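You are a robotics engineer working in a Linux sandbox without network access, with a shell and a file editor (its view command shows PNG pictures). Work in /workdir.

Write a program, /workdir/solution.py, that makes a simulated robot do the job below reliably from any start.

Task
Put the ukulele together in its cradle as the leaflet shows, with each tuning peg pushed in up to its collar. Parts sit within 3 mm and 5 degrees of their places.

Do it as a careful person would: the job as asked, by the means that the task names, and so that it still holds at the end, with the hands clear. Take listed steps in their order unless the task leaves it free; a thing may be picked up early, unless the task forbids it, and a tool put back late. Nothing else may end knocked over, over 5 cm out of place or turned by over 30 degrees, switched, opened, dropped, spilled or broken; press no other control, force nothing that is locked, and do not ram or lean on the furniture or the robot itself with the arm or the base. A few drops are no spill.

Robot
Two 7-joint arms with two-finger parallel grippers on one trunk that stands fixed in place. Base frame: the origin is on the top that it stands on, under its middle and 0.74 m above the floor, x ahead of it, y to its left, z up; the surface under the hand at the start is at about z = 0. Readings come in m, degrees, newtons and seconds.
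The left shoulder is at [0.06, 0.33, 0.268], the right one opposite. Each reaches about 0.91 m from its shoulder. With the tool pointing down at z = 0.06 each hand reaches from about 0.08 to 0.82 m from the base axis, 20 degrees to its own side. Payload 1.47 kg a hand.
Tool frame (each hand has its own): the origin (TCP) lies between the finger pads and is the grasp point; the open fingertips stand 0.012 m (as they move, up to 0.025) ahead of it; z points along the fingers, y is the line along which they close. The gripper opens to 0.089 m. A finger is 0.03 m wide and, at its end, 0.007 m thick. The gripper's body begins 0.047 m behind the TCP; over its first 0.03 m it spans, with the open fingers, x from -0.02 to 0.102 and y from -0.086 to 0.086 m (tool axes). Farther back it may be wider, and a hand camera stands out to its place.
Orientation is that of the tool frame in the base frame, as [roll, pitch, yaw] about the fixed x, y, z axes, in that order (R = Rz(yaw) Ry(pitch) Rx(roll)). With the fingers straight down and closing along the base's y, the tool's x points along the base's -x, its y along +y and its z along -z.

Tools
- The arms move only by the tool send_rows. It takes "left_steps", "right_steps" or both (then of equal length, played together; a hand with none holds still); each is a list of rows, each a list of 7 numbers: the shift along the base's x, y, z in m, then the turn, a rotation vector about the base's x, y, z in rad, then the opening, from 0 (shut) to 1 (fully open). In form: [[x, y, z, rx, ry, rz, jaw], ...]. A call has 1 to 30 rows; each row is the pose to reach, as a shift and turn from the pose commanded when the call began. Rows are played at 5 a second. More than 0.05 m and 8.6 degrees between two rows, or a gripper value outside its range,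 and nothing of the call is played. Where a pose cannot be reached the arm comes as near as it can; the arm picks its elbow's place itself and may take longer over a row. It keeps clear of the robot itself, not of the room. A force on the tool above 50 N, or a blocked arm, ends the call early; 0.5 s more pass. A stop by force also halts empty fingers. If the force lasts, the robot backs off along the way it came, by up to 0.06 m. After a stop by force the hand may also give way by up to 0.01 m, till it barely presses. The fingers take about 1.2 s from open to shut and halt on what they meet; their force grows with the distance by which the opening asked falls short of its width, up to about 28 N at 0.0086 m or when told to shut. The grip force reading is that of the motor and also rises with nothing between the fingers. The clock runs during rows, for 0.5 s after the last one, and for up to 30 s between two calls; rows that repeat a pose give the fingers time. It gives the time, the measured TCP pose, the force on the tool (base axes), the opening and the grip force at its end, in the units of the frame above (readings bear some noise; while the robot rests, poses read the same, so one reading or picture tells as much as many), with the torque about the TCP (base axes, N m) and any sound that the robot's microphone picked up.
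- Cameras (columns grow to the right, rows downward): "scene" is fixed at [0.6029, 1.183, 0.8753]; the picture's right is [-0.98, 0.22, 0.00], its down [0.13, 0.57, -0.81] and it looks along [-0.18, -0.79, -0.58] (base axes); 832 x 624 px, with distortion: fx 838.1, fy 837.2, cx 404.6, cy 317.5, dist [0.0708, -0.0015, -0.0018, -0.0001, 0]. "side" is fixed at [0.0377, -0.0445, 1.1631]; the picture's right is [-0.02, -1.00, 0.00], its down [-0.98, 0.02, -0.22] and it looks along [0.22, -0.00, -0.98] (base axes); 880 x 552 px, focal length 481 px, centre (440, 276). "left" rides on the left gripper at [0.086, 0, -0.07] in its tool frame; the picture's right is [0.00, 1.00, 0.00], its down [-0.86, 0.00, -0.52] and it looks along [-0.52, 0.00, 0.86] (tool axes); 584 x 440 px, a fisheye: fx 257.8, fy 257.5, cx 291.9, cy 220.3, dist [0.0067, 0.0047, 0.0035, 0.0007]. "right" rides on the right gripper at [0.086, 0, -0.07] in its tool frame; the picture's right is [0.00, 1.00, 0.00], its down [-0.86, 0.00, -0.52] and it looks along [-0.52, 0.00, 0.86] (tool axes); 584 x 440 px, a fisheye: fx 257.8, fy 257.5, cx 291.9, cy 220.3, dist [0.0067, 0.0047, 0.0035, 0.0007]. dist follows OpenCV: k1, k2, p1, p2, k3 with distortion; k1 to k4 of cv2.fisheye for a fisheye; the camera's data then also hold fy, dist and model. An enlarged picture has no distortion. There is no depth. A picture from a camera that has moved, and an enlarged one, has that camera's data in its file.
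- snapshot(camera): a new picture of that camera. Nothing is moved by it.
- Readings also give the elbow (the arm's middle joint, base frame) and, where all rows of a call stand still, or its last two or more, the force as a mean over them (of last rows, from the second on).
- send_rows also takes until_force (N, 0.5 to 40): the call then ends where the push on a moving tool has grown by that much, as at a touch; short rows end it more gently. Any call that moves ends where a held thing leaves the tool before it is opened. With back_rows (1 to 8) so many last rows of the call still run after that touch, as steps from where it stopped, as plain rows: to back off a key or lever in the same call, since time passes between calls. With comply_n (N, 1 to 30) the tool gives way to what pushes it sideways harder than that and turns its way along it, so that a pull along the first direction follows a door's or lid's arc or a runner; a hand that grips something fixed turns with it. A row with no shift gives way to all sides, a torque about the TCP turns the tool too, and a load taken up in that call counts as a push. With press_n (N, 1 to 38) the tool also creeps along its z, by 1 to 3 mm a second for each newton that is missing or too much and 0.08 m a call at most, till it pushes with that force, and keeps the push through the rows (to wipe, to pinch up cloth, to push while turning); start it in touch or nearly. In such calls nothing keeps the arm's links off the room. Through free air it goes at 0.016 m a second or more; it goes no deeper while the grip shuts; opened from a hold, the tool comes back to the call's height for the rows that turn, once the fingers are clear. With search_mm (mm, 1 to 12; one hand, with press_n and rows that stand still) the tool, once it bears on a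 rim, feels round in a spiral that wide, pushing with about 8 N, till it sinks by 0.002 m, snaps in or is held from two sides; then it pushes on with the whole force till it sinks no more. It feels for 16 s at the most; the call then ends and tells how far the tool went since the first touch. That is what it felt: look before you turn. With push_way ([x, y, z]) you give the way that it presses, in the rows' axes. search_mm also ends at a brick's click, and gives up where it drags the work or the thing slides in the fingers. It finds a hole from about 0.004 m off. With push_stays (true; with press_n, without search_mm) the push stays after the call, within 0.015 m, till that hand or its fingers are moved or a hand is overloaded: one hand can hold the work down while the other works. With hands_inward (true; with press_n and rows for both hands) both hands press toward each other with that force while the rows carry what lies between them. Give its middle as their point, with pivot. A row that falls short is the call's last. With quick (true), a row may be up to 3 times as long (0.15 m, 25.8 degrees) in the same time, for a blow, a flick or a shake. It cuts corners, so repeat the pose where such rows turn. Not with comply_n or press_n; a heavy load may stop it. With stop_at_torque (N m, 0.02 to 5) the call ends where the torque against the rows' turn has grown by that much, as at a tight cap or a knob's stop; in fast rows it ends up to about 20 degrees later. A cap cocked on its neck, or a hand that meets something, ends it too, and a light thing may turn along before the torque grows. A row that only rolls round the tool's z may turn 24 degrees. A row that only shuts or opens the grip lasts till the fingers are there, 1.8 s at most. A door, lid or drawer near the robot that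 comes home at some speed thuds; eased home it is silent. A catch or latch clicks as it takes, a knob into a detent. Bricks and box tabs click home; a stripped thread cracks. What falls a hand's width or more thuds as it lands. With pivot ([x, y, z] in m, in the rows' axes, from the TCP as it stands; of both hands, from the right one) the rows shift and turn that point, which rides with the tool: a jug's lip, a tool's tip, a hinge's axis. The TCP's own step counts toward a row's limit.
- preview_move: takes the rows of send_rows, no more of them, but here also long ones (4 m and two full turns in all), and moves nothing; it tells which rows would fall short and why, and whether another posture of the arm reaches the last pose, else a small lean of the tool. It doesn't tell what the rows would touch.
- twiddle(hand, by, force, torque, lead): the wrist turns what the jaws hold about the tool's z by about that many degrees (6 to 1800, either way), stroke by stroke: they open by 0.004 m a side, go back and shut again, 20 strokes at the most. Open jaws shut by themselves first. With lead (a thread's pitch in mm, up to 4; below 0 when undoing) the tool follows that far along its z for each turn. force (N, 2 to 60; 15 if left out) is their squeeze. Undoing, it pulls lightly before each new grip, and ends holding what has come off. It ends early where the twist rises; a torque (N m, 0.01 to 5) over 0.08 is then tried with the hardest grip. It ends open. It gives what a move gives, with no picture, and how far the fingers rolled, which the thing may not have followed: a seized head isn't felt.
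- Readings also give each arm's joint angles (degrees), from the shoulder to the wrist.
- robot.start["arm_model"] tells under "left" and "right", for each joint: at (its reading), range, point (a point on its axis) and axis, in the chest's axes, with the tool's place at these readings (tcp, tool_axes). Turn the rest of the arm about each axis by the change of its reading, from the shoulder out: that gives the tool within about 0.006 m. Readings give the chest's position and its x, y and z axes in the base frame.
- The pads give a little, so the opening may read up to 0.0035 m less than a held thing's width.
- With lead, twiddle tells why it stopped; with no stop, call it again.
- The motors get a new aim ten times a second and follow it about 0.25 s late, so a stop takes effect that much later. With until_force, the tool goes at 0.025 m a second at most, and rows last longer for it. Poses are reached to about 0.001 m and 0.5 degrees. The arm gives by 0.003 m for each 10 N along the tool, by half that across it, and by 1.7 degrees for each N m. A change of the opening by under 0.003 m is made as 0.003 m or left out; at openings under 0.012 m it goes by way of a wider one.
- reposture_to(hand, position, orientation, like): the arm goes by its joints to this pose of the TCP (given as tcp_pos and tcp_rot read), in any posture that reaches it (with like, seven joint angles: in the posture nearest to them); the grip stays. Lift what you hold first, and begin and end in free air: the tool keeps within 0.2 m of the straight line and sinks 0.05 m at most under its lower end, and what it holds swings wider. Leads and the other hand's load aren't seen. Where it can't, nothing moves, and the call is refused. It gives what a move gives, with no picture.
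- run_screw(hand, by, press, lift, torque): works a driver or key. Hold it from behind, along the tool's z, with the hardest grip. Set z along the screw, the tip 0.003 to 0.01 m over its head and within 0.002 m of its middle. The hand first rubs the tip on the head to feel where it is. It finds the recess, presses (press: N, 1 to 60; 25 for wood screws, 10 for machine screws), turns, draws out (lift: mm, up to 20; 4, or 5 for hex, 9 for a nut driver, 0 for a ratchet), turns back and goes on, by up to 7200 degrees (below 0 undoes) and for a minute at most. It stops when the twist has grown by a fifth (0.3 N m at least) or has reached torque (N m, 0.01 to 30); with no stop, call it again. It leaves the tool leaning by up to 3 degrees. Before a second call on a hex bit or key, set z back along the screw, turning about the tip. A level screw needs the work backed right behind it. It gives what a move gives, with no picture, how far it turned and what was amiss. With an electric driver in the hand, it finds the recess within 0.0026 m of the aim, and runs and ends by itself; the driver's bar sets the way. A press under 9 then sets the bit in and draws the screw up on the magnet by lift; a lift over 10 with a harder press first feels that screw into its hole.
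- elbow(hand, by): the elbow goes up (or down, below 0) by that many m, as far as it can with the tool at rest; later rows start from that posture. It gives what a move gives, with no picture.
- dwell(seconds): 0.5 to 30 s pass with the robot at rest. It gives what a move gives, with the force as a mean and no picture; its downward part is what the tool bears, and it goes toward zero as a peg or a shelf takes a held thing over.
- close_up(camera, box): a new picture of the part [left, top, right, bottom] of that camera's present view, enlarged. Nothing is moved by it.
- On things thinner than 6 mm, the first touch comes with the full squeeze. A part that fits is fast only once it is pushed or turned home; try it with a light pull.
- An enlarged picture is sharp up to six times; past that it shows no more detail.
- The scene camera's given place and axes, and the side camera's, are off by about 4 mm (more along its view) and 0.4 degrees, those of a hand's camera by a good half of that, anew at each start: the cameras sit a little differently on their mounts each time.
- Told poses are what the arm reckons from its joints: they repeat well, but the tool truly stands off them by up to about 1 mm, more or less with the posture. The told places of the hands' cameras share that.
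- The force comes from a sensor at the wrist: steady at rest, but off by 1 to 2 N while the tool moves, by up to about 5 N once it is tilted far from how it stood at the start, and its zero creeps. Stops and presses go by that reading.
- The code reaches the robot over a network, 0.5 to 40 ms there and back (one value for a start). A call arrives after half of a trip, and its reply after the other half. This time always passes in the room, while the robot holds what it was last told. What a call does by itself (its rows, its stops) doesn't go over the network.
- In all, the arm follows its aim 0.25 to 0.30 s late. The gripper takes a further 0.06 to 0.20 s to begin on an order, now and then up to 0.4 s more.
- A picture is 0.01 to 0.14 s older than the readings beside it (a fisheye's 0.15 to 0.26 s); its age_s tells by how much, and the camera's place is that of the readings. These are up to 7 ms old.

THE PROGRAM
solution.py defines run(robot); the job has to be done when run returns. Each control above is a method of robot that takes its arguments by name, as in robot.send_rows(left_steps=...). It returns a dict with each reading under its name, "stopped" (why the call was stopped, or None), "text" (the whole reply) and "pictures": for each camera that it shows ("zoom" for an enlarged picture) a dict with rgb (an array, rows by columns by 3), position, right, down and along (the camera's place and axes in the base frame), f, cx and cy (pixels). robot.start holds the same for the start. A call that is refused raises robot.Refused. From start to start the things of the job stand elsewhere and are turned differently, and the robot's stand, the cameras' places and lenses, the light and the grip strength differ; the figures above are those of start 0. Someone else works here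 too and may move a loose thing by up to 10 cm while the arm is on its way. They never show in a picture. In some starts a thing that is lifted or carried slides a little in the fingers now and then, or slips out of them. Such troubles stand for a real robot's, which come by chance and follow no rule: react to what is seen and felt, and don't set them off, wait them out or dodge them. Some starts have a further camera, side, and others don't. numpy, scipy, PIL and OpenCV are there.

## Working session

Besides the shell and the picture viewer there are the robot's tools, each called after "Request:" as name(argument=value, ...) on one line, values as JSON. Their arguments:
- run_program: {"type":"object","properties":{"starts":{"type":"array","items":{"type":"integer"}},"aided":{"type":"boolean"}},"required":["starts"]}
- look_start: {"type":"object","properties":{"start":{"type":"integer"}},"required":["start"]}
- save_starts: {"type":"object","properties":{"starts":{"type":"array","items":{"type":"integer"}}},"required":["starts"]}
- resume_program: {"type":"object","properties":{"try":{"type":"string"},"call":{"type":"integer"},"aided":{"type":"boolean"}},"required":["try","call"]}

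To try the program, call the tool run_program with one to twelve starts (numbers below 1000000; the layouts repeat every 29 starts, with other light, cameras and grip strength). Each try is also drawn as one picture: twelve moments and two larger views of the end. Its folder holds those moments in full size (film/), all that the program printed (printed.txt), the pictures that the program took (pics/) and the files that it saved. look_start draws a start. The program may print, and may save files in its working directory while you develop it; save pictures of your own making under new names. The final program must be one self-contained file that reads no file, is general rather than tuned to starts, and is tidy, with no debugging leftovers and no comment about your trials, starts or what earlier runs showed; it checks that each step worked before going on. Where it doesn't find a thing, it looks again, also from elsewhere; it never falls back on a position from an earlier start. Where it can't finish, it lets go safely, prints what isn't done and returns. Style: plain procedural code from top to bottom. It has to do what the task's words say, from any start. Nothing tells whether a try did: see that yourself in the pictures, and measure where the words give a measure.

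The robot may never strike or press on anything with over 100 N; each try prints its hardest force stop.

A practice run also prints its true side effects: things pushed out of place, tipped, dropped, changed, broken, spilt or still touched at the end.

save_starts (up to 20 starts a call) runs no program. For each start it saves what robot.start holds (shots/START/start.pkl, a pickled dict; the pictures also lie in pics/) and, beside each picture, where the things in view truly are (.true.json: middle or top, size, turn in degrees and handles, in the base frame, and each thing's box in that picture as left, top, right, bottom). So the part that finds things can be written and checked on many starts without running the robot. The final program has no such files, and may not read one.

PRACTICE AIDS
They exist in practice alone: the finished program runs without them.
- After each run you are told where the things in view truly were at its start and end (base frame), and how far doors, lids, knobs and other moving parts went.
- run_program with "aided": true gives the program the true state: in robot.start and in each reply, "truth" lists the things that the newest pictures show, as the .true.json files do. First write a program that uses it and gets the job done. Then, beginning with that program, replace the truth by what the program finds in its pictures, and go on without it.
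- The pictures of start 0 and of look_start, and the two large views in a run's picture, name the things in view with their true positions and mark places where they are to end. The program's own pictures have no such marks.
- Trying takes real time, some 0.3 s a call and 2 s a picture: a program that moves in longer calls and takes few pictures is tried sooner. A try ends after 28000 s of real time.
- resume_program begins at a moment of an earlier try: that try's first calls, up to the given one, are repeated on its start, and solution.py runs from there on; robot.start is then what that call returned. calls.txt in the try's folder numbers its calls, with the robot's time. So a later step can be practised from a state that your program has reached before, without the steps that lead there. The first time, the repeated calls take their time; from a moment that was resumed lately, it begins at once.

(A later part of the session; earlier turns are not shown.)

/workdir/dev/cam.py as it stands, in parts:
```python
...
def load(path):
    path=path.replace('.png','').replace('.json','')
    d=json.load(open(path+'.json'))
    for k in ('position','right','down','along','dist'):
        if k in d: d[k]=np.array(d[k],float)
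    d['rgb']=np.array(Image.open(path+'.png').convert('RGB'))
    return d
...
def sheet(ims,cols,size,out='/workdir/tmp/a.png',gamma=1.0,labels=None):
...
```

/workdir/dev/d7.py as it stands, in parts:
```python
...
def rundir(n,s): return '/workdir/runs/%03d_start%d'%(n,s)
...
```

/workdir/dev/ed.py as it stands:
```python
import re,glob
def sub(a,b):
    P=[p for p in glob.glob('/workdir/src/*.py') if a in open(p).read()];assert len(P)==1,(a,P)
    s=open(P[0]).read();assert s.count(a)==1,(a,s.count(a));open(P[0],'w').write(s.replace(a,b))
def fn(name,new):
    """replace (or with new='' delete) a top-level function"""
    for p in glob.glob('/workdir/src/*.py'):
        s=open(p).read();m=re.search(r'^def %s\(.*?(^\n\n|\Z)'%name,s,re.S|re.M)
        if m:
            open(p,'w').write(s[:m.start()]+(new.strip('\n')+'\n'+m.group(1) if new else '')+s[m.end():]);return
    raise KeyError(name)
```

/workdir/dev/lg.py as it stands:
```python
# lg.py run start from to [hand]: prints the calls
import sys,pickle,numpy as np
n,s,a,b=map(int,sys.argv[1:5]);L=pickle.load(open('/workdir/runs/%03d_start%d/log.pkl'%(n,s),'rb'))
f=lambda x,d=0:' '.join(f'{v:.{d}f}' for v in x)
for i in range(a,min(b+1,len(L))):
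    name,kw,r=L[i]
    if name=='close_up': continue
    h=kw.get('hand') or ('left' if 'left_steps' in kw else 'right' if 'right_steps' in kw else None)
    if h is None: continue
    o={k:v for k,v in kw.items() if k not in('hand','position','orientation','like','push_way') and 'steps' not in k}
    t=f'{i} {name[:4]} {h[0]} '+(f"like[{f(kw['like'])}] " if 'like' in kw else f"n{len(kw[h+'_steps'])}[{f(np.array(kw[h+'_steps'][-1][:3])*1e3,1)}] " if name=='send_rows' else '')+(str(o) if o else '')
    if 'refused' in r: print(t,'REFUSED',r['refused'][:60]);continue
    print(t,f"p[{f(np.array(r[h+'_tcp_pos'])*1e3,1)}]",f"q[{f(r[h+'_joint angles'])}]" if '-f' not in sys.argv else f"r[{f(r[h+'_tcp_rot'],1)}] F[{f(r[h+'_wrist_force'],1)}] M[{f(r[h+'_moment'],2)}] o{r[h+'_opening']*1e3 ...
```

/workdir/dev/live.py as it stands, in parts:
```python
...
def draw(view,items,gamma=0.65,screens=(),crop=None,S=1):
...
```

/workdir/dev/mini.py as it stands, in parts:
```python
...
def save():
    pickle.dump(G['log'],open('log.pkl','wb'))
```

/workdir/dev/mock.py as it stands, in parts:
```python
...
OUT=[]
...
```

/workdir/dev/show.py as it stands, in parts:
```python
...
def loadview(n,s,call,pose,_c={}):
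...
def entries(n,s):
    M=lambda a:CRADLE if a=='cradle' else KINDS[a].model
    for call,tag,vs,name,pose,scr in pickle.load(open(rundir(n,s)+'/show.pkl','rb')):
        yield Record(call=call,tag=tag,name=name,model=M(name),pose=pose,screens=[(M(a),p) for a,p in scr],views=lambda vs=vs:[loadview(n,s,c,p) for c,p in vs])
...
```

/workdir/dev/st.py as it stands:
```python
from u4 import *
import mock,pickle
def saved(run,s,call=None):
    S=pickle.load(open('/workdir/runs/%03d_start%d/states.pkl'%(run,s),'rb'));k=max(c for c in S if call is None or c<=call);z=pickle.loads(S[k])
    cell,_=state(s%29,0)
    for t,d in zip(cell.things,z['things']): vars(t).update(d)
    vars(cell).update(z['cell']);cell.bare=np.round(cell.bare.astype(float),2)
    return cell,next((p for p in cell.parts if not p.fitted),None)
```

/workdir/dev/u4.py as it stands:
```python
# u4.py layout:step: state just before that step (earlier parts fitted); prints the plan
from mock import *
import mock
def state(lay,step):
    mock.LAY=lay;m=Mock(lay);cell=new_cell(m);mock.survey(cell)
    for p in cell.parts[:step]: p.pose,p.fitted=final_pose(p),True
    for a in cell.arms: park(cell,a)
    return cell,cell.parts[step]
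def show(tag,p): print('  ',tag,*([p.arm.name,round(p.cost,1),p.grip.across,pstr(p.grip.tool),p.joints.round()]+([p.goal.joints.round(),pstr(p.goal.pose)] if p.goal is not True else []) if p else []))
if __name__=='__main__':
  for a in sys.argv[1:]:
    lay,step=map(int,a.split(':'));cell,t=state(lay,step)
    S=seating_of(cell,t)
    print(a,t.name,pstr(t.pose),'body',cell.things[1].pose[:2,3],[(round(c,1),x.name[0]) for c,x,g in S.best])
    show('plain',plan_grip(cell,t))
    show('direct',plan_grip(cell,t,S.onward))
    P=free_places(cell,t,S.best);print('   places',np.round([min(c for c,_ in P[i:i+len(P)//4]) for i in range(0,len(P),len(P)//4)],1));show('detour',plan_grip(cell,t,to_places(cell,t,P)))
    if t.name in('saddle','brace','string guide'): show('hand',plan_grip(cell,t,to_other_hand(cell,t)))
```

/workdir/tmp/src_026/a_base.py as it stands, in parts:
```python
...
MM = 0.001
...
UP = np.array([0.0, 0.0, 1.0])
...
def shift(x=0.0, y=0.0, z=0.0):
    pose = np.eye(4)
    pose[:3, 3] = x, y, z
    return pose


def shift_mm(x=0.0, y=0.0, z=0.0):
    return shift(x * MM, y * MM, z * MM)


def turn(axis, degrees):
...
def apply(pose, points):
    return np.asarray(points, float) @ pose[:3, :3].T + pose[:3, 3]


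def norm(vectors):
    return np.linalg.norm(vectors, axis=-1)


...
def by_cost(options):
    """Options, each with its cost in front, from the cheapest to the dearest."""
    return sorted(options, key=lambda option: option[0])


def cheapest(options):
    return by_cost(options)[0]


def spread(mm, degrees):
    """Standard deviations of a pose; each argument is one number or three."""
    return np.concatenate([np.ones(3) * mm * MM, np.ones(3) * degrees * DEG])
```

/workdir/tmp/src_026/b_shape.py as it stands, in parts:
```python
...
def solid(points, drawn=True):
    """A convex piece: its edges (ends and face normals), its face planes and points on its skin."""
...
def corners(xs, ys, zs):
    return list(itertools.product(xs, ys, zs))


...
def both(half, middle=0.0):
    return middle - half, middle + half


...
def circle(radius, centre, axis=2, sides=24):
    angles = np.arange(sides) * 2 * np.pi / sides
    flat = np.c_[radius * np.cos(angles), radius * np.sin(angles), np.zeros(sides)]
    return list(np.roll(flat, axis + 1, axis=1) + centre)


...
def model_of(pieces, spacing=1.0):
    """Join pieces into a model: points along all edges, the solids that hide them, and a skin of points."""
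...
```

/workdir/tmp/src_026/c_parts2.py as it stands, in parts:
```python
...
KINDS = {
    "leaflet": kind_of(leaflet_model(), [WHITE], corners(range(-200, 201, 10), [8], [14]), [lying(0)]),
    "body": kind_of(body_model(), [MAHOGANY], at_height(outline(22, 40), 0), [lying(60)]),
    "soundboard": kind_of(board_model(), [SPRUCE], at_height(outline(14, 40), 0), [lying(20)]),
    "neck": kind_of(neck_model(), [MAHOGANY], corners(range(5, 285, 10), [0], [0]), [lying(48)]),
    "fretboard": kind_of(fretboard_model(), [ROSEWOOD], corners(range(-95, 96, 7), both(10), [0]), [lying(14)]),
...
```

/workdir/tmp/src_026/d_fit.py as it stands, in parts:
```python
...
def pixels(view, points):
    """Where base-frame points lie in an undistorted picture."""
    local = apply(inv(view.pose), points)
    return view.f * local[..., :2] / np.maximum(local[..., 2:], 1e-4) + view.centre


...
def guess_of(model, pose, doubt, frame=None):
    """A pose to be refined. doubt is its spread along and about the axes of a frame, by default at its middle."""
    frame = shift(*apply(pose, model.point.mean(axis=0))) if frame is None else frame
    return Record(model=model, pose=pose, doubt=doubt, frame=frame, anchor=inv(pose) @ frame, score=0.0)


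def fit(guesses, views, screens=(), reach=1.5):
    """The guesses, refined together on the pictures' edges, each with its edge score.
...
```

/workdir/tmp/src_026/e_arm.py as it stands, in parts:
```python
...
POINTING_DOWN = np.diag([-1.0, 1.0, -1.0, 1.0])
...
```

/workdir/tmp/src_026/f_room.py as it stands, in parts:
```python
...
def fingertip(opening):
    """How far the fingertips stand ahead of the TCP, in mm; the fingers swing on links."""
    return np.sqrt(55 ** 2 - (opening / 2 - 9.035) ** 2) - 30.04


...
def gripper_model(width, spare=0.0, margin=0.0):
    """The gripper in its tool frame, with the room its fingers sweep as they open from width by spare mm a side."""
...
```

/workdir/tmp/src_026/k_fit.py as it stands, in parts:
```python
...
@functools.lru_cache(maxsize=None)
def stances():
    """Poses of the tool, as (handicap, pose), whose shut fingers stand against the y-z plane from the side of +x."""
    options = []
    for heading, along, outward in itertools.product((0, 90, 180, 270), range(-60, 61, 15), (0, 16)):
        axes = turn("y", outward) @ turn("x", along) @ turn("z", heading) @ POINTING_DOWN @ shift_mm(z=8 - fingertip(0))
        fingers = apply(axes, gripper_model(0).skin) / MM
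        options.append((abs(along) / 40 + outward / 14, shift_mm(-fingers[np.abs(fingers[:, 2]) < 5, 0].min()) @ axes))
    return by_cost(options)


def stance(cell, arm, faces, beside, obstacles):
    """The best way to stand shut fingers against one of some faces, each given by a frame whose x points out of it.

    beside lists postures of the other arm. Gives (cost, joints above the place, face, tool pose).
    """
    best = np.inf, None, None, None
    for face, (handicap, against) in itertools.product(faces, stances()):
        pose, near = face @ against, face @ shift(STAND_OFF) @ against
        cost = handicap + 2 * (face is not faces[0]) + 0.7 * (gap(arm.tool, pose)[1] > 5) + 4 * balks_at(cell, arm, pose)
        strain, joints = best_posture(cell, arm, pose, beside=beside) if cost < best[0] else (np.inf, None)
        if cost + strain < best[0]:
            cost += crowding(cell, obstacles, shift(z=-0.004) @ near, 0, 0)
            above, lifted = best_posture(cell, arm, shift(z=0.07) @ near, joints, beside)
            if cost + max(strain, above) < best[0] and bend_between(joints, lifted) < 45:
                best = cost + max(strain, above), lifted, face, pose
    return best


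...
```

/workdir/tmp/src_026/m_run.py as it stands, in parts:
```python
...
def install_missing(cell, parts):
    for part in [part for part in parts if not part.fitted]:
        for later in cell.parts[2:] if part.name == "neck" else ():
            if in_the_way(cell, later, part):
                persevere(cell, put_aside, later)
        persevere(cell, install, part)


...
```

```bash
cd /workdir/dev; cat mock_extra.py; cat > e1.py <<'EOF'
from ed import *
sub('''def stances():
    """Poses of the tool, as (handicap, pose), whose shut fingers stand against the y-z plane from the side of +x."""
    options = []
    for heading, along, outward in itertools.product((0, 90, 180, 270), range(-60, 61, 15), (0, 16)):
        axes = turn("y", outward) @ turn("x", along) @ turn("z", heading) @ POINTING_DOWN @ shift_mm(z=8 - fingertip(0))
        fingers = apply(axes, gripper_model(0).skin) / MM
        options.append((abs(along) / 40 + outward / 14, shift_mm(-fingers[np.abs(fingers[:, 2]) < 5, 0].min()) @ axes))
    return by_cost(options)
''','''def stances(flat):
    """Poses of the tool, as (handicap, pose), whose shut fingers stand against the y-z plane from the side of +x.

    Against a flat face, a corner of the fingertips will do too.
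    """
    options = []
    for heading, along, outward in itertools.product((0, 90, 180, 270), range(-60, 61, 15), (0, 16)):
        axes = turn("y", outward) @ turn("x", along) @ turn("z", heading) @ POINTING_DOWN @ shift_mm(z=8 - fingertip(0))
        fingers = apply(axes, gripper_model(0).skin) / MM
        options.append((abs(along) / 40 + outward / 14, shift_mm(-fingers[np.abs(fingers[:, 2]) < 5, 0].min()) @ axes))
        if flat:
            axes = turn("y", 16) @ axes @ turn("z", 45)
            corner = cheapest(apply(axes, np.multiply(corners(both(15), both(7), [fingertip(0)]), MM)))
            options.append((abs(along) / 40 + 1.5, shift(*-corner - 2 * MM * UP) @ axes))
    return by_cost(options)
''')
sub("itertools.product(faces, stances()):","itertools.product(faces, stances(len(faces) > 1)):")
EOF
python3 e1.py
cat > u14.py <<'EOF'
# continue in mock from a saved state
from st import *
import mock
for a in sys.argv[1:]:
    if ':' not in a: continue
    r=list(map(int,a.split(':')));cell,t=saved(*r);mock.OUT.clear();t0=time.time()
    for p in cell.parts: p.workers=cell.arms
    try: install_missing(cell,cell.parts)
    except RuntimeError as e: print('FAIL',e)
    print(a,cell.near,cell.things[1].pose[:2,3].round(3),f'{time.time()-t0:.0f}s',' '.join(k for k,_ in itertools.groupby(mock.OUT))[:600],flush=True)
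EOF
(python3 u14.py 26:196 & python3 u14.py 26:175; wait)
```

```text
def follow_neck(*a): pass
def measure_joint(cell,thing,views,guess=None):
    return 1
def find_again(cell,thing): thing.strayed=False
_release=release
def release(cell,arm):
    t=arm.load;_release(cell,arm)
    if t.name!='peg' and gap(nearest_seat(t),t.pose)[0]<3: t.pose=nearest_seat(t)
26:196 [-0.12 -0.62] [0.27  0.131] 59s peg:l*e7 peg:l8 /r9 peg:l*e7 peg:l8 /r8 peg:r*e8 peg:r4 peg:r*e13 peg:r5
26:175 [-0.11 -0.62] [0.27 0.13] 63s peg:l*e7 peg:l8 /r9 peg:l*e10 peg:l8 /r8 peg:l*e6 peg:l4 /r6 peg:l*s4 peg:r5
```

```bash
cd /workdir/dev; cat show.py; cat logger.py | head -80; grep -n "string guide" ../runs/026_start179/dbg.txt | cut -c1-200; grep -n -A3 "saddle" ../runs/026_start201/dbg.txt | cut -c1-220 | head -50
```

```text
# show.py run start call[:tag] ... : draws the fits logged at these calls
from t7 import *
def loadview(n,s,call,pose,_c={}):
    d=rundir(n,s)
    if d not in _c:
        L=pickle.load(open(d+'/log.pkl','rb'));F=sorted(glob.glob(d+'/pics/*_zoom.png'),key=lambda f:int(f.split('/')[-1].split('_')[0]))
        I=[i for i,(name,kw,r) in enumerate(L) if name=='close_up' and 'refused' not in r];_c[d]=L,dict(zip(I[::-1],F[::-1]))
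    L,F=_c[d];c=load(F[call]);c.update(hand=L[call][1]['camera'],tag='wide',i=call);v=mk(c)
    if pose is not None: v.pose=pose
    r=[x[2] for x in L[:call+1] if 'left_tcp_pos' in x[2]][-1];v.tools={}
    for h in HANDS:
        T=shift(*r[h+'_tcp_pos']);T[:3,:3]=Rotation.from_euler('xyz',r[h+'_tcp_rot'],degrees=True).as_matrix();v.tools[h]=T
        v.screens.append((gripper_model(round(r[h+'_opening']*1e3),0,2),T))
    return v
def entries(n,s):
    M=lambda a:CRADLE if a=='cradle' else KINDS[a].model
    for call,tag,vs,name,pose,scr in pickle.load(open(rundir(n,s)+'/show.pkl','rb')):
        yield Record(call=call,tag=tag,name=name,model=M(name),pose=pose,screens=[(M(a),p) for a,p in scr],views=lambda vs=vs:[loadview(n,s,c,p) for c,p in vs])
if __name__=='__main__':
    n=int(sys.argv[1]);ims=[];lab=[]
    for a in sys.argv[2:]:
        s,calls=a.split(':');s=int(s);E=list(entries(n,s))
        for c in calls.split(','):
            raw=c.endswith('r');c=int(c.rstrip('r'));e=[x for x in E if x.call==c]
            for v in (e[0].views() if e else [loadview(n,s,c,None)]):
                ims.append(draw(v,[] if raw else [(x.model,x.pose) for x in e],screens=[(x.model,x.pose) for x in e]+([q for q in e[0].screens if all(q[0] is not x.model for x in e)] if e else [])));lab.append(f'{s}:{v.i}')
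    k=len(ims);sheet(ims,min(k,3) if k<=6 else 4 if k<=12 else 6,500 if k<=6 else 400 if k<=12 else 300,labels=lab)


# development wrapper
import pickle as _pk, time as _time, traceback as _tb
_LOG, _TXT, _SHOW = [], [], []


def _fmt(x):
    if isinstance(x, (np.ndarray, float, np.floating)) or (isinstance(x, tuple) and x and isinstance(x[0], (float, np.floating))):
        return str(np.round(x, 2).tolist()).replace(', ', ' ')
    return str(x)


def dbg(*a):
    _TXT.append('[%d] ' % (len(_LOG) - 1) + ' '.join(map(_fmt, a)))


def dbg_show(tag, views, model, pose, screens):
    names = {id(k.model): n for n, k in KINDS.items()}; names[id(CRADLE)] = 'cradle'
    _SHOW.append((len(_LOG) - 1, tag, [(v.call, v.pose.copy()) for v in views], names[id(model)], pose, [(names[id(m)], p) for m, p in screens if id(m) in names]))


def pstr(T):
    return _fmt(T[:3, 3] / MM) + _fmt(Rotation.from_matrix(T[:3, :3]).as_euler('xyz', degrees=True))


_picture = picture


def picture(*a, **k):
    v = _picture(*a, **k); v.call = len(_LOG) - 1
    return v


class _Proxy:
    def __init__(self, robot):
        self._r = robot; self.start = robot.start; self.Refused = robot.Refused
        _LOG.append(('start', {}, {k: v for k, v in robot.start.items() if k != 'pictures'}))

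    def __getattr__(self, name):
        def call(**kw):
            try:
                r = getattr(self._r, name)(**kw)
            except self._r.Refused as e:
                _LOG.append((name, kw, {'refused': str(e)})); dbg('REFUSED', name, e); raise
            _LOG.append((name, kw, {k: v for k, v in r.items() if k != 'pictures'}))
            if name != 'close_up':
                for l in r['text'].split('\n'):
                    if not l.startswith(('clock:', 'left_', 'right_', 'chest ', 'left joints', 'right joints', 'head pan', 'stops so far', 'hardest press')): dbg('SAYS', l.split('; the commanded')[0].replace('the force on the tool changed by as much as was asked','touch')[:170])
            return r
        return call


_STATES = {}
_install = install


def install(cell, part):
    _STATES[len(_LOG) - 1] = _pk.dumps(dict(things=[{k: getattr(t, k) for k in ('pose', 'strayed', 'fitted', 'home', 'hardest_push') if hasattr(t, k)} for t in cell.things],
        arms=[dict(mount=a.mount, table=a.table, jaw=a.jaw) for a in cell.arms], cell=dict(near=cell.near, far=cell.far, bare=cell.bare.astype('f4'))))
    return _install(cell, part)


_run = run


def run(robot):
    t0 = _time.time(); c0 = _time.process_time()
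    try:
        _run(_Proxy(robot))
    except Exception:
        dbg(_tb.format_exc()); raise
    finally:
        dbg('real', _time.time() - t0, 'cpu', _time.process_time() - c0, 'MB', __import__('resource').getrusage(0).ru_maxrss // 1024)
        _pk.dump(_LOG, open('log.pkl', 'wb')); _pk.dump(_SHOW, open('show.pkl', 'wb')); _pk.dump(_STATES, open('states.pkl', 'wb')); open('dbg.txt', 'w').write('\n'.join(_TXT) + '\n')
28:[161] found string guide [(0.63, [144.0, 52.0, 8.0]), (0.3, [67.0, 1.0, 5.0]), (0.29, [121.0, 103.0, -1.0])]
157:[530] plan string guide left True 6.06 2.3 6 15.0 [5.0 -0.0 18.62][180.0 0.0 -0.0] [77.0 -9.0 -5.0 165.0 -6.0 25.0 104.0]
159:[542] locate string guide 0.79 [143.16 51.46 16.07][0.01 -0.0 26.48] moved [2.02 1.72]
160:[542] plan string guide left True 5.59 2.14 6 15.0 [0.0 0.0 18.62][180.0 0.0 -0.0] [74.0 -9.0 -1.0 165.0 -0.0 23.0 100.0]
174:[574] RESULT string guide -0.12 [0.49 -0.05 -0.18 0.85 -0.19 0.13]
522:[1163] examined string guide True -0.65 [0.93 0.19 -0.86 -1.35 0.71 -0.12]
23:[129] found saddle [(0.88, [368.0, 11.0, 2.0]), (0.44, [-26.0, 327.0, 7.0]), (0.21, [-22.0, -319.0, 8.0])]
24-[129] found string guide [(0.58, [154.0, 18.0, 5.0]), (0.37, [464.0, 6.0, 8.0]), (0.29, [484.0, 101.0, 9.0])]
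25-[141] resting [0.63 0.6 0.22]
26-[141] closer 0.6 0.39 [154.2 18.55 16.15][-0.0 -0.0 67.06]
--
59:[252] in the way? saddle None None
60-[252] plan neck left True 2.59 1.36 38.32 47.32 [130.0 0.0 17.76][180.0 0.0 -0.0] [44.0 34.0 1.0 98.0 -1.0 48.0 -44.0]
61-[261] resting [0.8]
62-[261] locate neck 0.8 [476.08 39.72 49.15][0.34 -0.05 -90.07] moved [1.22 0.21]
--
127:[459] plan saddle right ends 7.85 4.06 39 48.0 [0.0 23.95 -18.0][90.0 90.0 0.0] [47.0 19.0 1.0 131.0 -3.0 29.0 52.0]
128-[469] resting [0.81 0.78 0.3]
129:[469] locate saddle 0.78 [375.8 10.75 1.88][90.01 -0.0 87.98] moved [0.67 2.01]
130:[469] plan saddle right ends 7.78 4.42 39 48.0 [0.0 24.45 -18.0][90.0 90.0 0.0] [49.0 19.0 -2.0 130.0 1.0 31.0 48.0]
131-[474] grasped 0.0 39 [1.2 -0.5 5.4]
132:[476] TROUBLE the fingers missed the saddle @ install/install/fetch/pick_up/grasp/close_on
133:[480] plan saddle right ends 8.18 4.42 39 48.0 [0.0 24.45 -18.0][90.0 90.0 0.0] [49.0 19.0 -2.0 130.0 1.0 31.0 48.0]
134-[488] resting [0.64 0.76 0.39]
135:[488] locate saddle 0.76 [378.81 27.39 2.02][90.01 0.0 88.07] moved [16.91 0.09]
136:[488] plan saddle
137:[488] TROUBLE there is no grip on the saddle @ install/install/fetch/pick_up/miss
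138-[504] still there? 0.86 [0.22 1.31]
139:[504] plan saddle
140-[516] resting [0.85 0.81 0.37]
141:[516] locate saddle 0.81 [379.1 27.77 2.05][89.99 -0.0 87.8] moved [0.26 1.27]
142:[516] plan saddle
143:[516] TROUBLE there is no grip on the saddle @ install/install/fetch/pick_up/miss
144-[530] still there? 0.85 [0.48 1.33]
145:[530] plan saddle
146-[542] resting [0.87 0.84 0.33]
147:[542] locate saddle 0.84 [379.03 27.76 2.27][90.0 0.0 87.84] moved [0.68 1.33]
148:[542] plan saddle
149:[542] TROUBLE there is no grip on the saddle @ install/install/fetch/pick_up/miss
150-[556] still there? 0.84 [1.02 0.32]
151:[556] found saddle [(0.5, [371.0, 27.0, 2.0]), (0.22, [358.0, 16.0, 75.0]), (0.2, [520.0, -78.0, 17.0])]
152-[568] resting [0.89 0.84 0.36]
153-[568] closer 0.84 0.44 [378.97 27.64 1.74][90.0 -0.0 87.82]
154-[580] resting [0.18]
--
158:[634] found saddle [(0.47, [371.0, 26.0, 1.0]), (0.41, [-39.0, 333.0, 1.0]), (0.22, [366.0, 21.0, 55.0])]
159-[648] resting [0.9 0.86 0.37]
160-[648] closer 0.86 0.4 [378.91 27.62 1.84][90.0 0.0 87.8]
161-[662] resting [0.18 0.15 0.12]
--
167:[688] plan saddle
168-[700] resting [0.86 0.84 0.38]
169:[700] locate saddle 0.84 [379.07 27.72 1.8][90.0 0.0 87.8] moved [1.75 2.2]
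170:[700] plan saddle
171:[700] TROUBLE there is no grip on the saddle @ install/install/fetch/pick_up/miss
172-[714] still there? 0.82 [1.17 1.15]
```

```bash
cd /workdir/dev; python3 show.py 26 201:469,488; python3 lg.py 26 201 466 478 | cut -c1-220; cat met.py
```

```text
467 send r n5[3.7 70.2 -0.1]  p[375.7 11.2 127.2] q[48 6 -1 128 -1 44 51] 
468 send r n4[0.1 -0.4 -45.7]  p[376.0 9.7 81.3] q[42 11 5 130 -4 37 53] 
470 send r n3[0.0 0.0 0.0]  p[376.1 9.8 81.5] q[42 11 5 130 -4 37 53] 
471 send r n4[1.7 0.6 -33.1]  p[377.7 10.7 48.6] q[42 16 5 129 -3 35 51] 
472 send r n11[0.0 -0.0 -22.1] {'until_force': 6} p[377.7 10.8 26.0] q[41 20 5 130 -3 31 51] 
473 send r n3[0.0 0.0 0.0]  p[378.4 10.4 28.3] q[41 19 5 130 -3 31 51] 
474 send r n3[0.0 0.0 0.0]  p[378.4 10.4 28.3] q[41 19 5 130 -3 31 51] 
475 send r n3[0.0 0.0 0.0]  p[378.4 10.5 28.0] q[41 19 5 130 -3 31 51] 
476 send r n3[-0.3 0.1 20.4]  p[377.1 10.9 46.9] q[42 16 6 130 -3 34 51] 
477 send r n6[-0.5 0.2 79.6]  p[376.6 11.4 126.2] q[41 7 6 127 -1 46 50] 
478 repo r like[0 -22 0 90 0 112 0]  p[363.9 -329.3 511.9] q[0 -22 0 90 -0 112 0] 
# met.py run: each failed grasp with the located and the true pose
import pickle,glob,re,sys,numpy as np
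for f in sorted(glob.glob('/workdir/runs/%03d_start*/dbg.txt'%int(sys.argv[1]))):
    d=f[:-8];L=pickle.load(open(d+'/log.pkl','rb'));D=open(f).read().split('\n');loc=''
    for l in D:
        if '] locate' in l: loc=re.sub(r'(\.\d)\d',r'\1',l.split('locate ')[1].split(' moved')[0]);lc=int(l[1:l.index(']')])
        if '] plan' in l: h='left' if ' left ' in l else 'right'
        if 'fingers m' in l:
            i=int(l[1:l.index(']')]);j=max(k for k in range(i) if L[k][1].get('until_force')==6);r=L[j][2];p=L[j-1][2];n=l.split(' @')[0].split()[-1]
            short=(np.subtract(r[h+'_tcp_pos'],p[h+'_tcp_pos'])-L[j][1][h+'_steps'][-1][:3])*1e3
            T=[(np.round(np.array(t['centre'])*1e3).astype(int).tolist(),int(t['yaw']),t['tilt']) for t in p.get('truth',[]) if n in t['name']]
            print(d[-3:],lc,l.split('fingers ')[1][:4],h[0],loc,*T,'short',short.round().astype(int),'F',np.round(np.subtract(r[h+'_wrist_force'],p[h+'_wrist_force'])).astype(int),'q',np.round(r[h+'_joint angles']).astype(int)[[1,3,4]],bool(r['stopped']))
```

View /workdir/tmp/a.png

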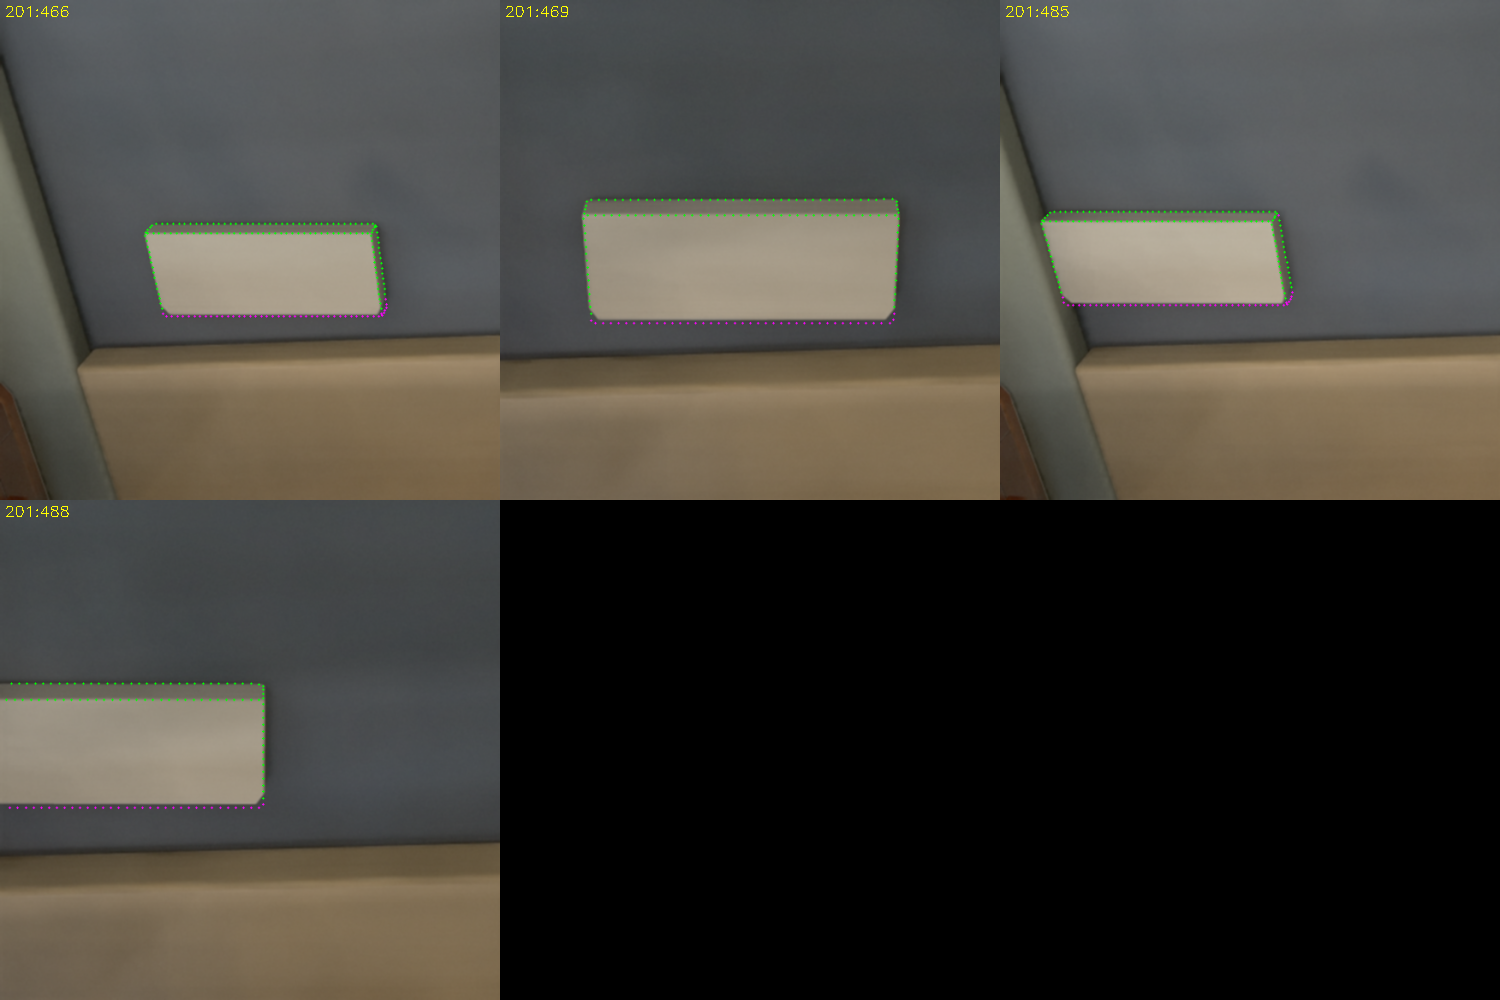

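```bash
cd /workdir/dev; cat pics.py; python3 - <<'EOF'
from t7 import *
import show
L=pickle.load(open(rundir(26,201)+'/log.pkl','rb'))
I=[i for i,(n,k,r) in enumerate(L) if n=='close_up']
print(I[:20],[i for i in I if 488<i<530])
ims=[draw(show.loadview(26,201,i,None),[]) for i in (I[0],I[4],I[5],)+tuple(i for i in I if 488<i<506)]
sheet(ims,3,520)
EOF
```

```text
# pics.py run start:call,call ... : the raw pictures taken at or just before these calls
from show import *
n=int(sys.argv[1]);ims=[];lab=[]
for a in sys.argv[2:]:
    s,calls=a.split(':');s=int(s);L=pickle.load(open(rundir(n,s)+'/log.pkl','rb'))
    for c in calls.split(','):
        c=max(i for i in range(int(c)+1) if L[i][0]=='close_up');v=loadview(n,s,c,None);ims.append(draw(v,[]));lab.append(f'{s}:{c}')
k=len(ims);sheet(ims,min(k,3) if k<=6 else 4 if k<=12 else 6,420 if k<=6 else 330 if k<=12 else 240,labels=lab)
[6, 10, 14, 18, 24, 28, 32, 36, 40, 45, 49, 53, 59, 63, 67, 73, 77, 81, 85, 89] [496, 500, 504, 508, 512, 516, 522, 526]
```

View /workdir/tmp/a.png

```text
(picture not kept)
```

```bash
cd /workdir/dev; python3 - <<'EOF'
from t7 import *
import show
ims=[]
for name in 'brace','saddle','string guide':
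  for s in 178,190:
    e=[e for e in show.entries(26,s) if e.name==name and e.tag=='part'][1]
    v=e.views()[-1]
    K=KINDS[name];h=K.hull[:,0].max()
    for sgn in (1,-1):
        c=pixels(v,apply(e.pose,[[sgn*h,0,-.009]]))[0];r=.012*v.f/norm(e.pose[:3,3]-v.pose[:3,3])
        k=400/(2*r);M=np.array([[k,0,200-k*c[0]],[0,k,200-k*c[1]]])
        im=cv2.warpAffine(v.image,M,(400,400),flags=cv2.INTER_CUBIC);im=np.clip((im/np.percentile(im,98))**.7*255,0,255).astype(np.uint8).copy()
        for p in pixels(v,apply(e.pose,K.hull)): cv2.circle(im,tuple((p*k+M[:,2]).round().astype(int).tolist()),2,(255,0,0),-1)
        ims.append(im)
from PIL import Image
Image.fromarray(np.vstack([np.hstack(ims[i:i+4]) for i in (0,4,8)])).save('/workdir/tmp/a.png')
EOF
```

```text
<stdin>:12: RuntimeWarning: invalid value encountered in power
<stdin>:12: RuntimeWarning: invalid value encountered in cast
```

View /workdir/tmp/a.png

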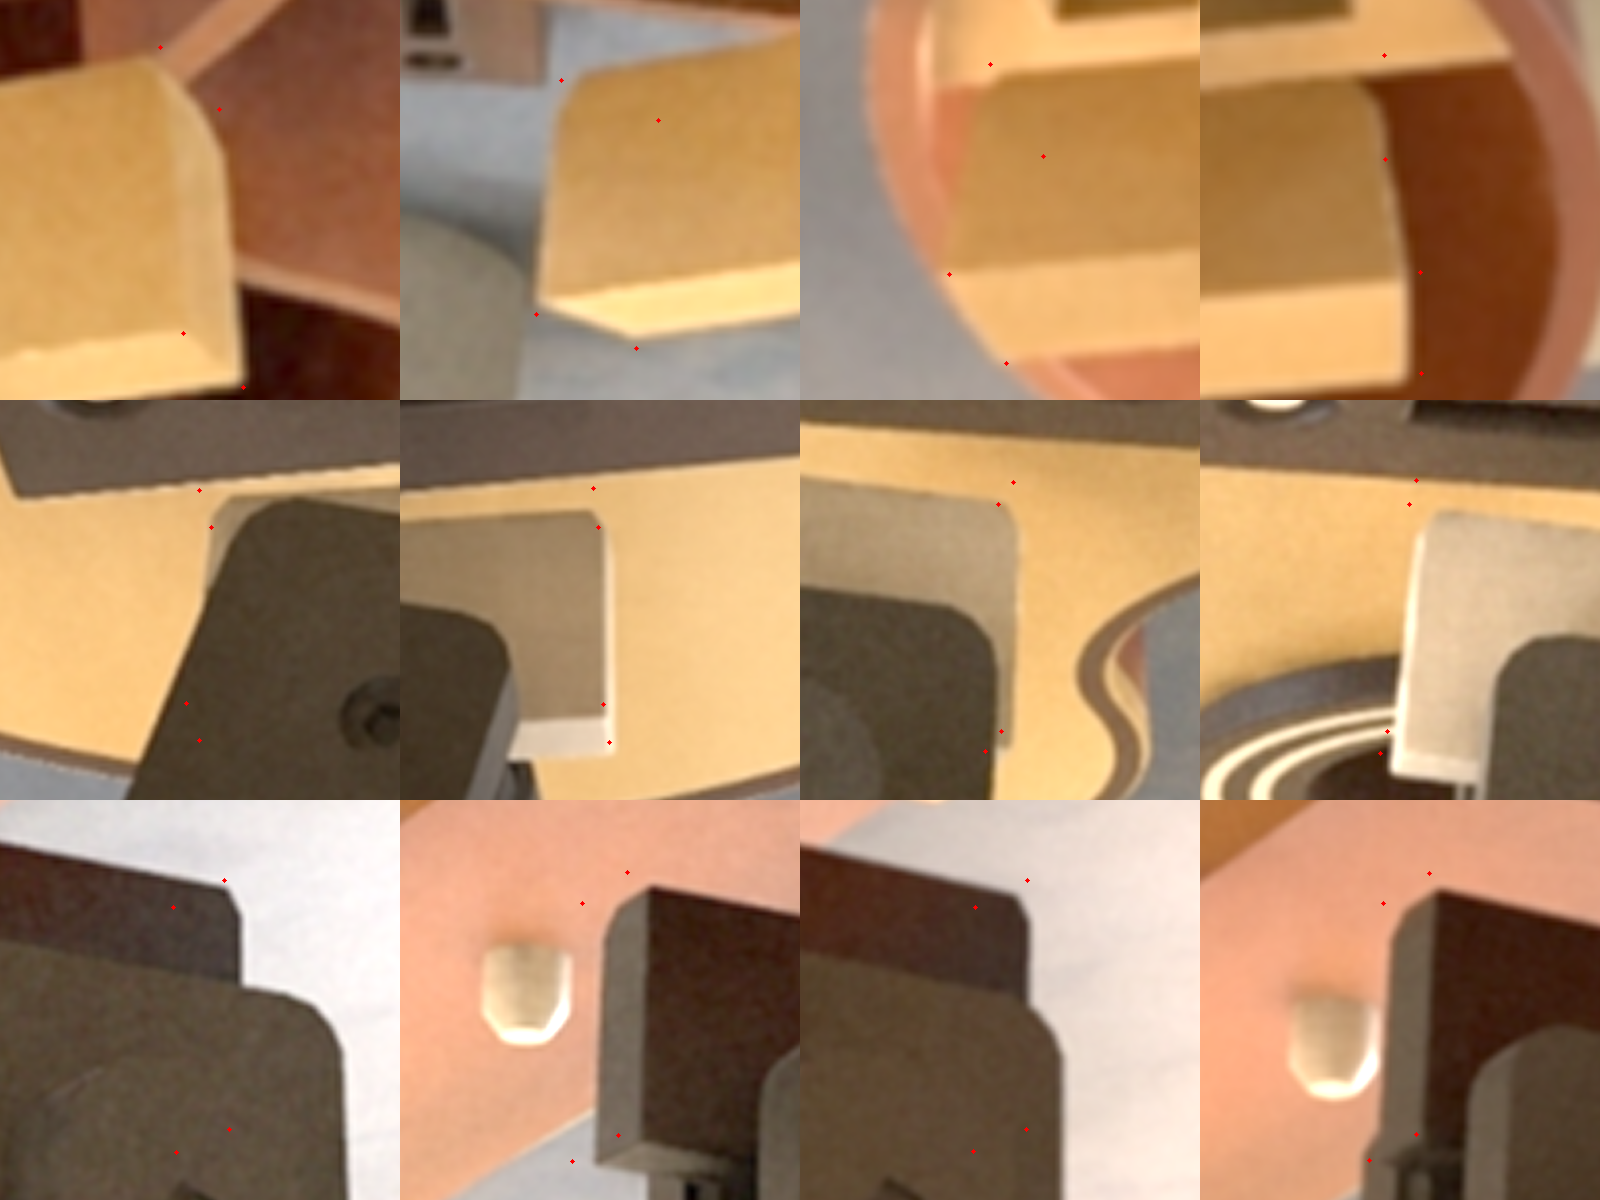

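```bash
cd /workdir/dev; cat > u15.py <<'EOF'
from t7 import *
import show
def cm(length,width,ci,ch):
    return model_of([solid(corners(both(length/2),both(width/2),(ch-16,0))+corners(both(length/2-ci),both(width/2-ci),[-16]))],0.7)
D={'brace':(128,10),'saddle':(39,4),'string guide':(36,6)}
for name in sys.argv[1:]:
    E=[]
    for s in 178,190,179,194,201:
        X=[e for e in show.entries(26,s) if e.name==name]
        E+=[e for e in X if e.tag=='locate'][:1]+[e for e in X if e.tag=='part'][1:2]
    V=[e.views() for e in E]
    print(name,'box',np.mean([fit([guess_of(KINDS[name].model,e.pose,spread(1,2))],v,e.screens)[0].score for e,v in zip(E,V)]).round(3))
    for ci,ch in (0.6,1),(0.8,1.5),(1,1),(1.2,1.2),(1,1.8),(1.2,2),(1.5,1.5),(1.4,2.4):
        m=cm(*D[name],ci,ch);F=KINDS[name].twins[2]
        S=np.array([[fit([guess_of(m,e.pose@f,spread(1,2))],v,e.screens)[0].score for f in (np.eye(4),F)] for e,v in zip(E,V)])
        print(' ',ci,ch,S.mean(0).round(3),(S[:,0]-S[:,1]).round(2),flush=True)
EOF
(python3 u15.py saddle brace > ../tmp/o1.txt & python3 u15.py "string guide" > ../tmp/o2.txt; wait); cat ../tmp/o1.txt ../tmp/o2.txt
```

```text
saddle box 0.76
  0.6 1 [0.804 0.681] [0.13 0.04 0.37 0.03 0.13 0.05 0.09 0.18 0.09]
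  0.8 1.5 [0.834 0.652] [0.13 0.1  0.37 0.08 0.19 0.09 0.19 0.21 0.26]
  1 1 [0.801 0.643] [ 0.17  0.11  0.33  0.02  0.15 -0.01  0.21  0.2   0.24]
  1.2 1.2 [0.812 0.635] [0.2  0.09 0.35 0.06 0.17 0.03 0.24 0.21 0.24]
  1 1.8 [0.874 0.652] [0.12 0.12 0.39 0.26 0.19 0.13 0.21 0.21 0.38]
  1.2 2 [0.877 0.637] [0.13 0.12 0.4  0.27 0.23 0.16 0.25 0.22 0.37]
  1.5 1.5 [0.806 0.627] [0.21 0.07 0.39 0.03 0.21 0.07 0.24 0.19 0.2 ]
  1.4 2.4 [0.864 0.624] [0.13 0.13 0.4  0.22 0.22 0.12 0.24 0.33 0.36]
brace box 0.78
  0.6 1 [0.831 0.629] [0.22 0.21 0.25 0.14 0.2  0.11 0.18 0.22 0.3  0.18]
  0.8 1.5 [0.853 0.58 ] [0.27 0.29 0.3  0.21 0.28 0.16 0.28 0.31 0.39 0.24]
  1 1 [0.828 0.573] [0.25 0.17 0.26 0.31 0.23 0.39 0.2  0.29 0.24 0.2 ]
  1.2 1.2 [0.833 0.567] [0.26 0.21 0.28 0.26 0.26 0.37 0.22 0.31 0.26 0.24]
  1 1.8 [0.863 0.545] [0.3  0.35 0.28 0.32 0.29 0.32 0.3  0.36 0.41 0.26]
  1.2 2 [0.865 0.536] [0.28 0.34 0.37 0.38 0.33 0.34 0.32 0.33 0.31 0.28]
  1.5 1.5 [0.833 0.552] [0.27 0.24 0.29 0.27 0.32 0.32 0.25 0.32 0.28 0.26]
  1.4 2.4 [0.861 0.52 ] [0.3  0.35 0.38 0.34 0.36 0.39 0.36 0.33 0.33 0.27]
string guide box 0.739
  0.6 1 [0.769 0.67 ] [0.16 0.   0.18 0.08 0.15 0.01 0.21 0.  ]
  0.8 1.5 [0.765 0.63 ] [0.19 0.03 0.27 0.09 0.23 0.04 0.22 0.02]
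  1 1 [0.781 0.639] [ 0.21  0.35  0.18  0.01  0.18  0.03  0.19 -0.02]
  1.2 1.2 [0.76 0.63] [ 0.23  0.28  0.19 -0.03  0.2  -0.02  0.22 -0.04]
  1 1.8 [0.812 0.621] [0.22 0.42 0.28 0.07 0.22 0.04 0.26 0.01]
  1.2 2 [0.789 0.625] [ 0.23  0.35  0.25  0.03  0.22  0.01  0.25 -0.02]
  1.5 1.5 [0.729 0.621] [ 0.24  0.14  0.18 -0.08  0.23 -0.    0.23 -0.08]
  1.4 2.4 [0.737 0.616] [ 0.24  0.3   0.18 -0.11  0.2  -0.05  0.3  -0.08]
```

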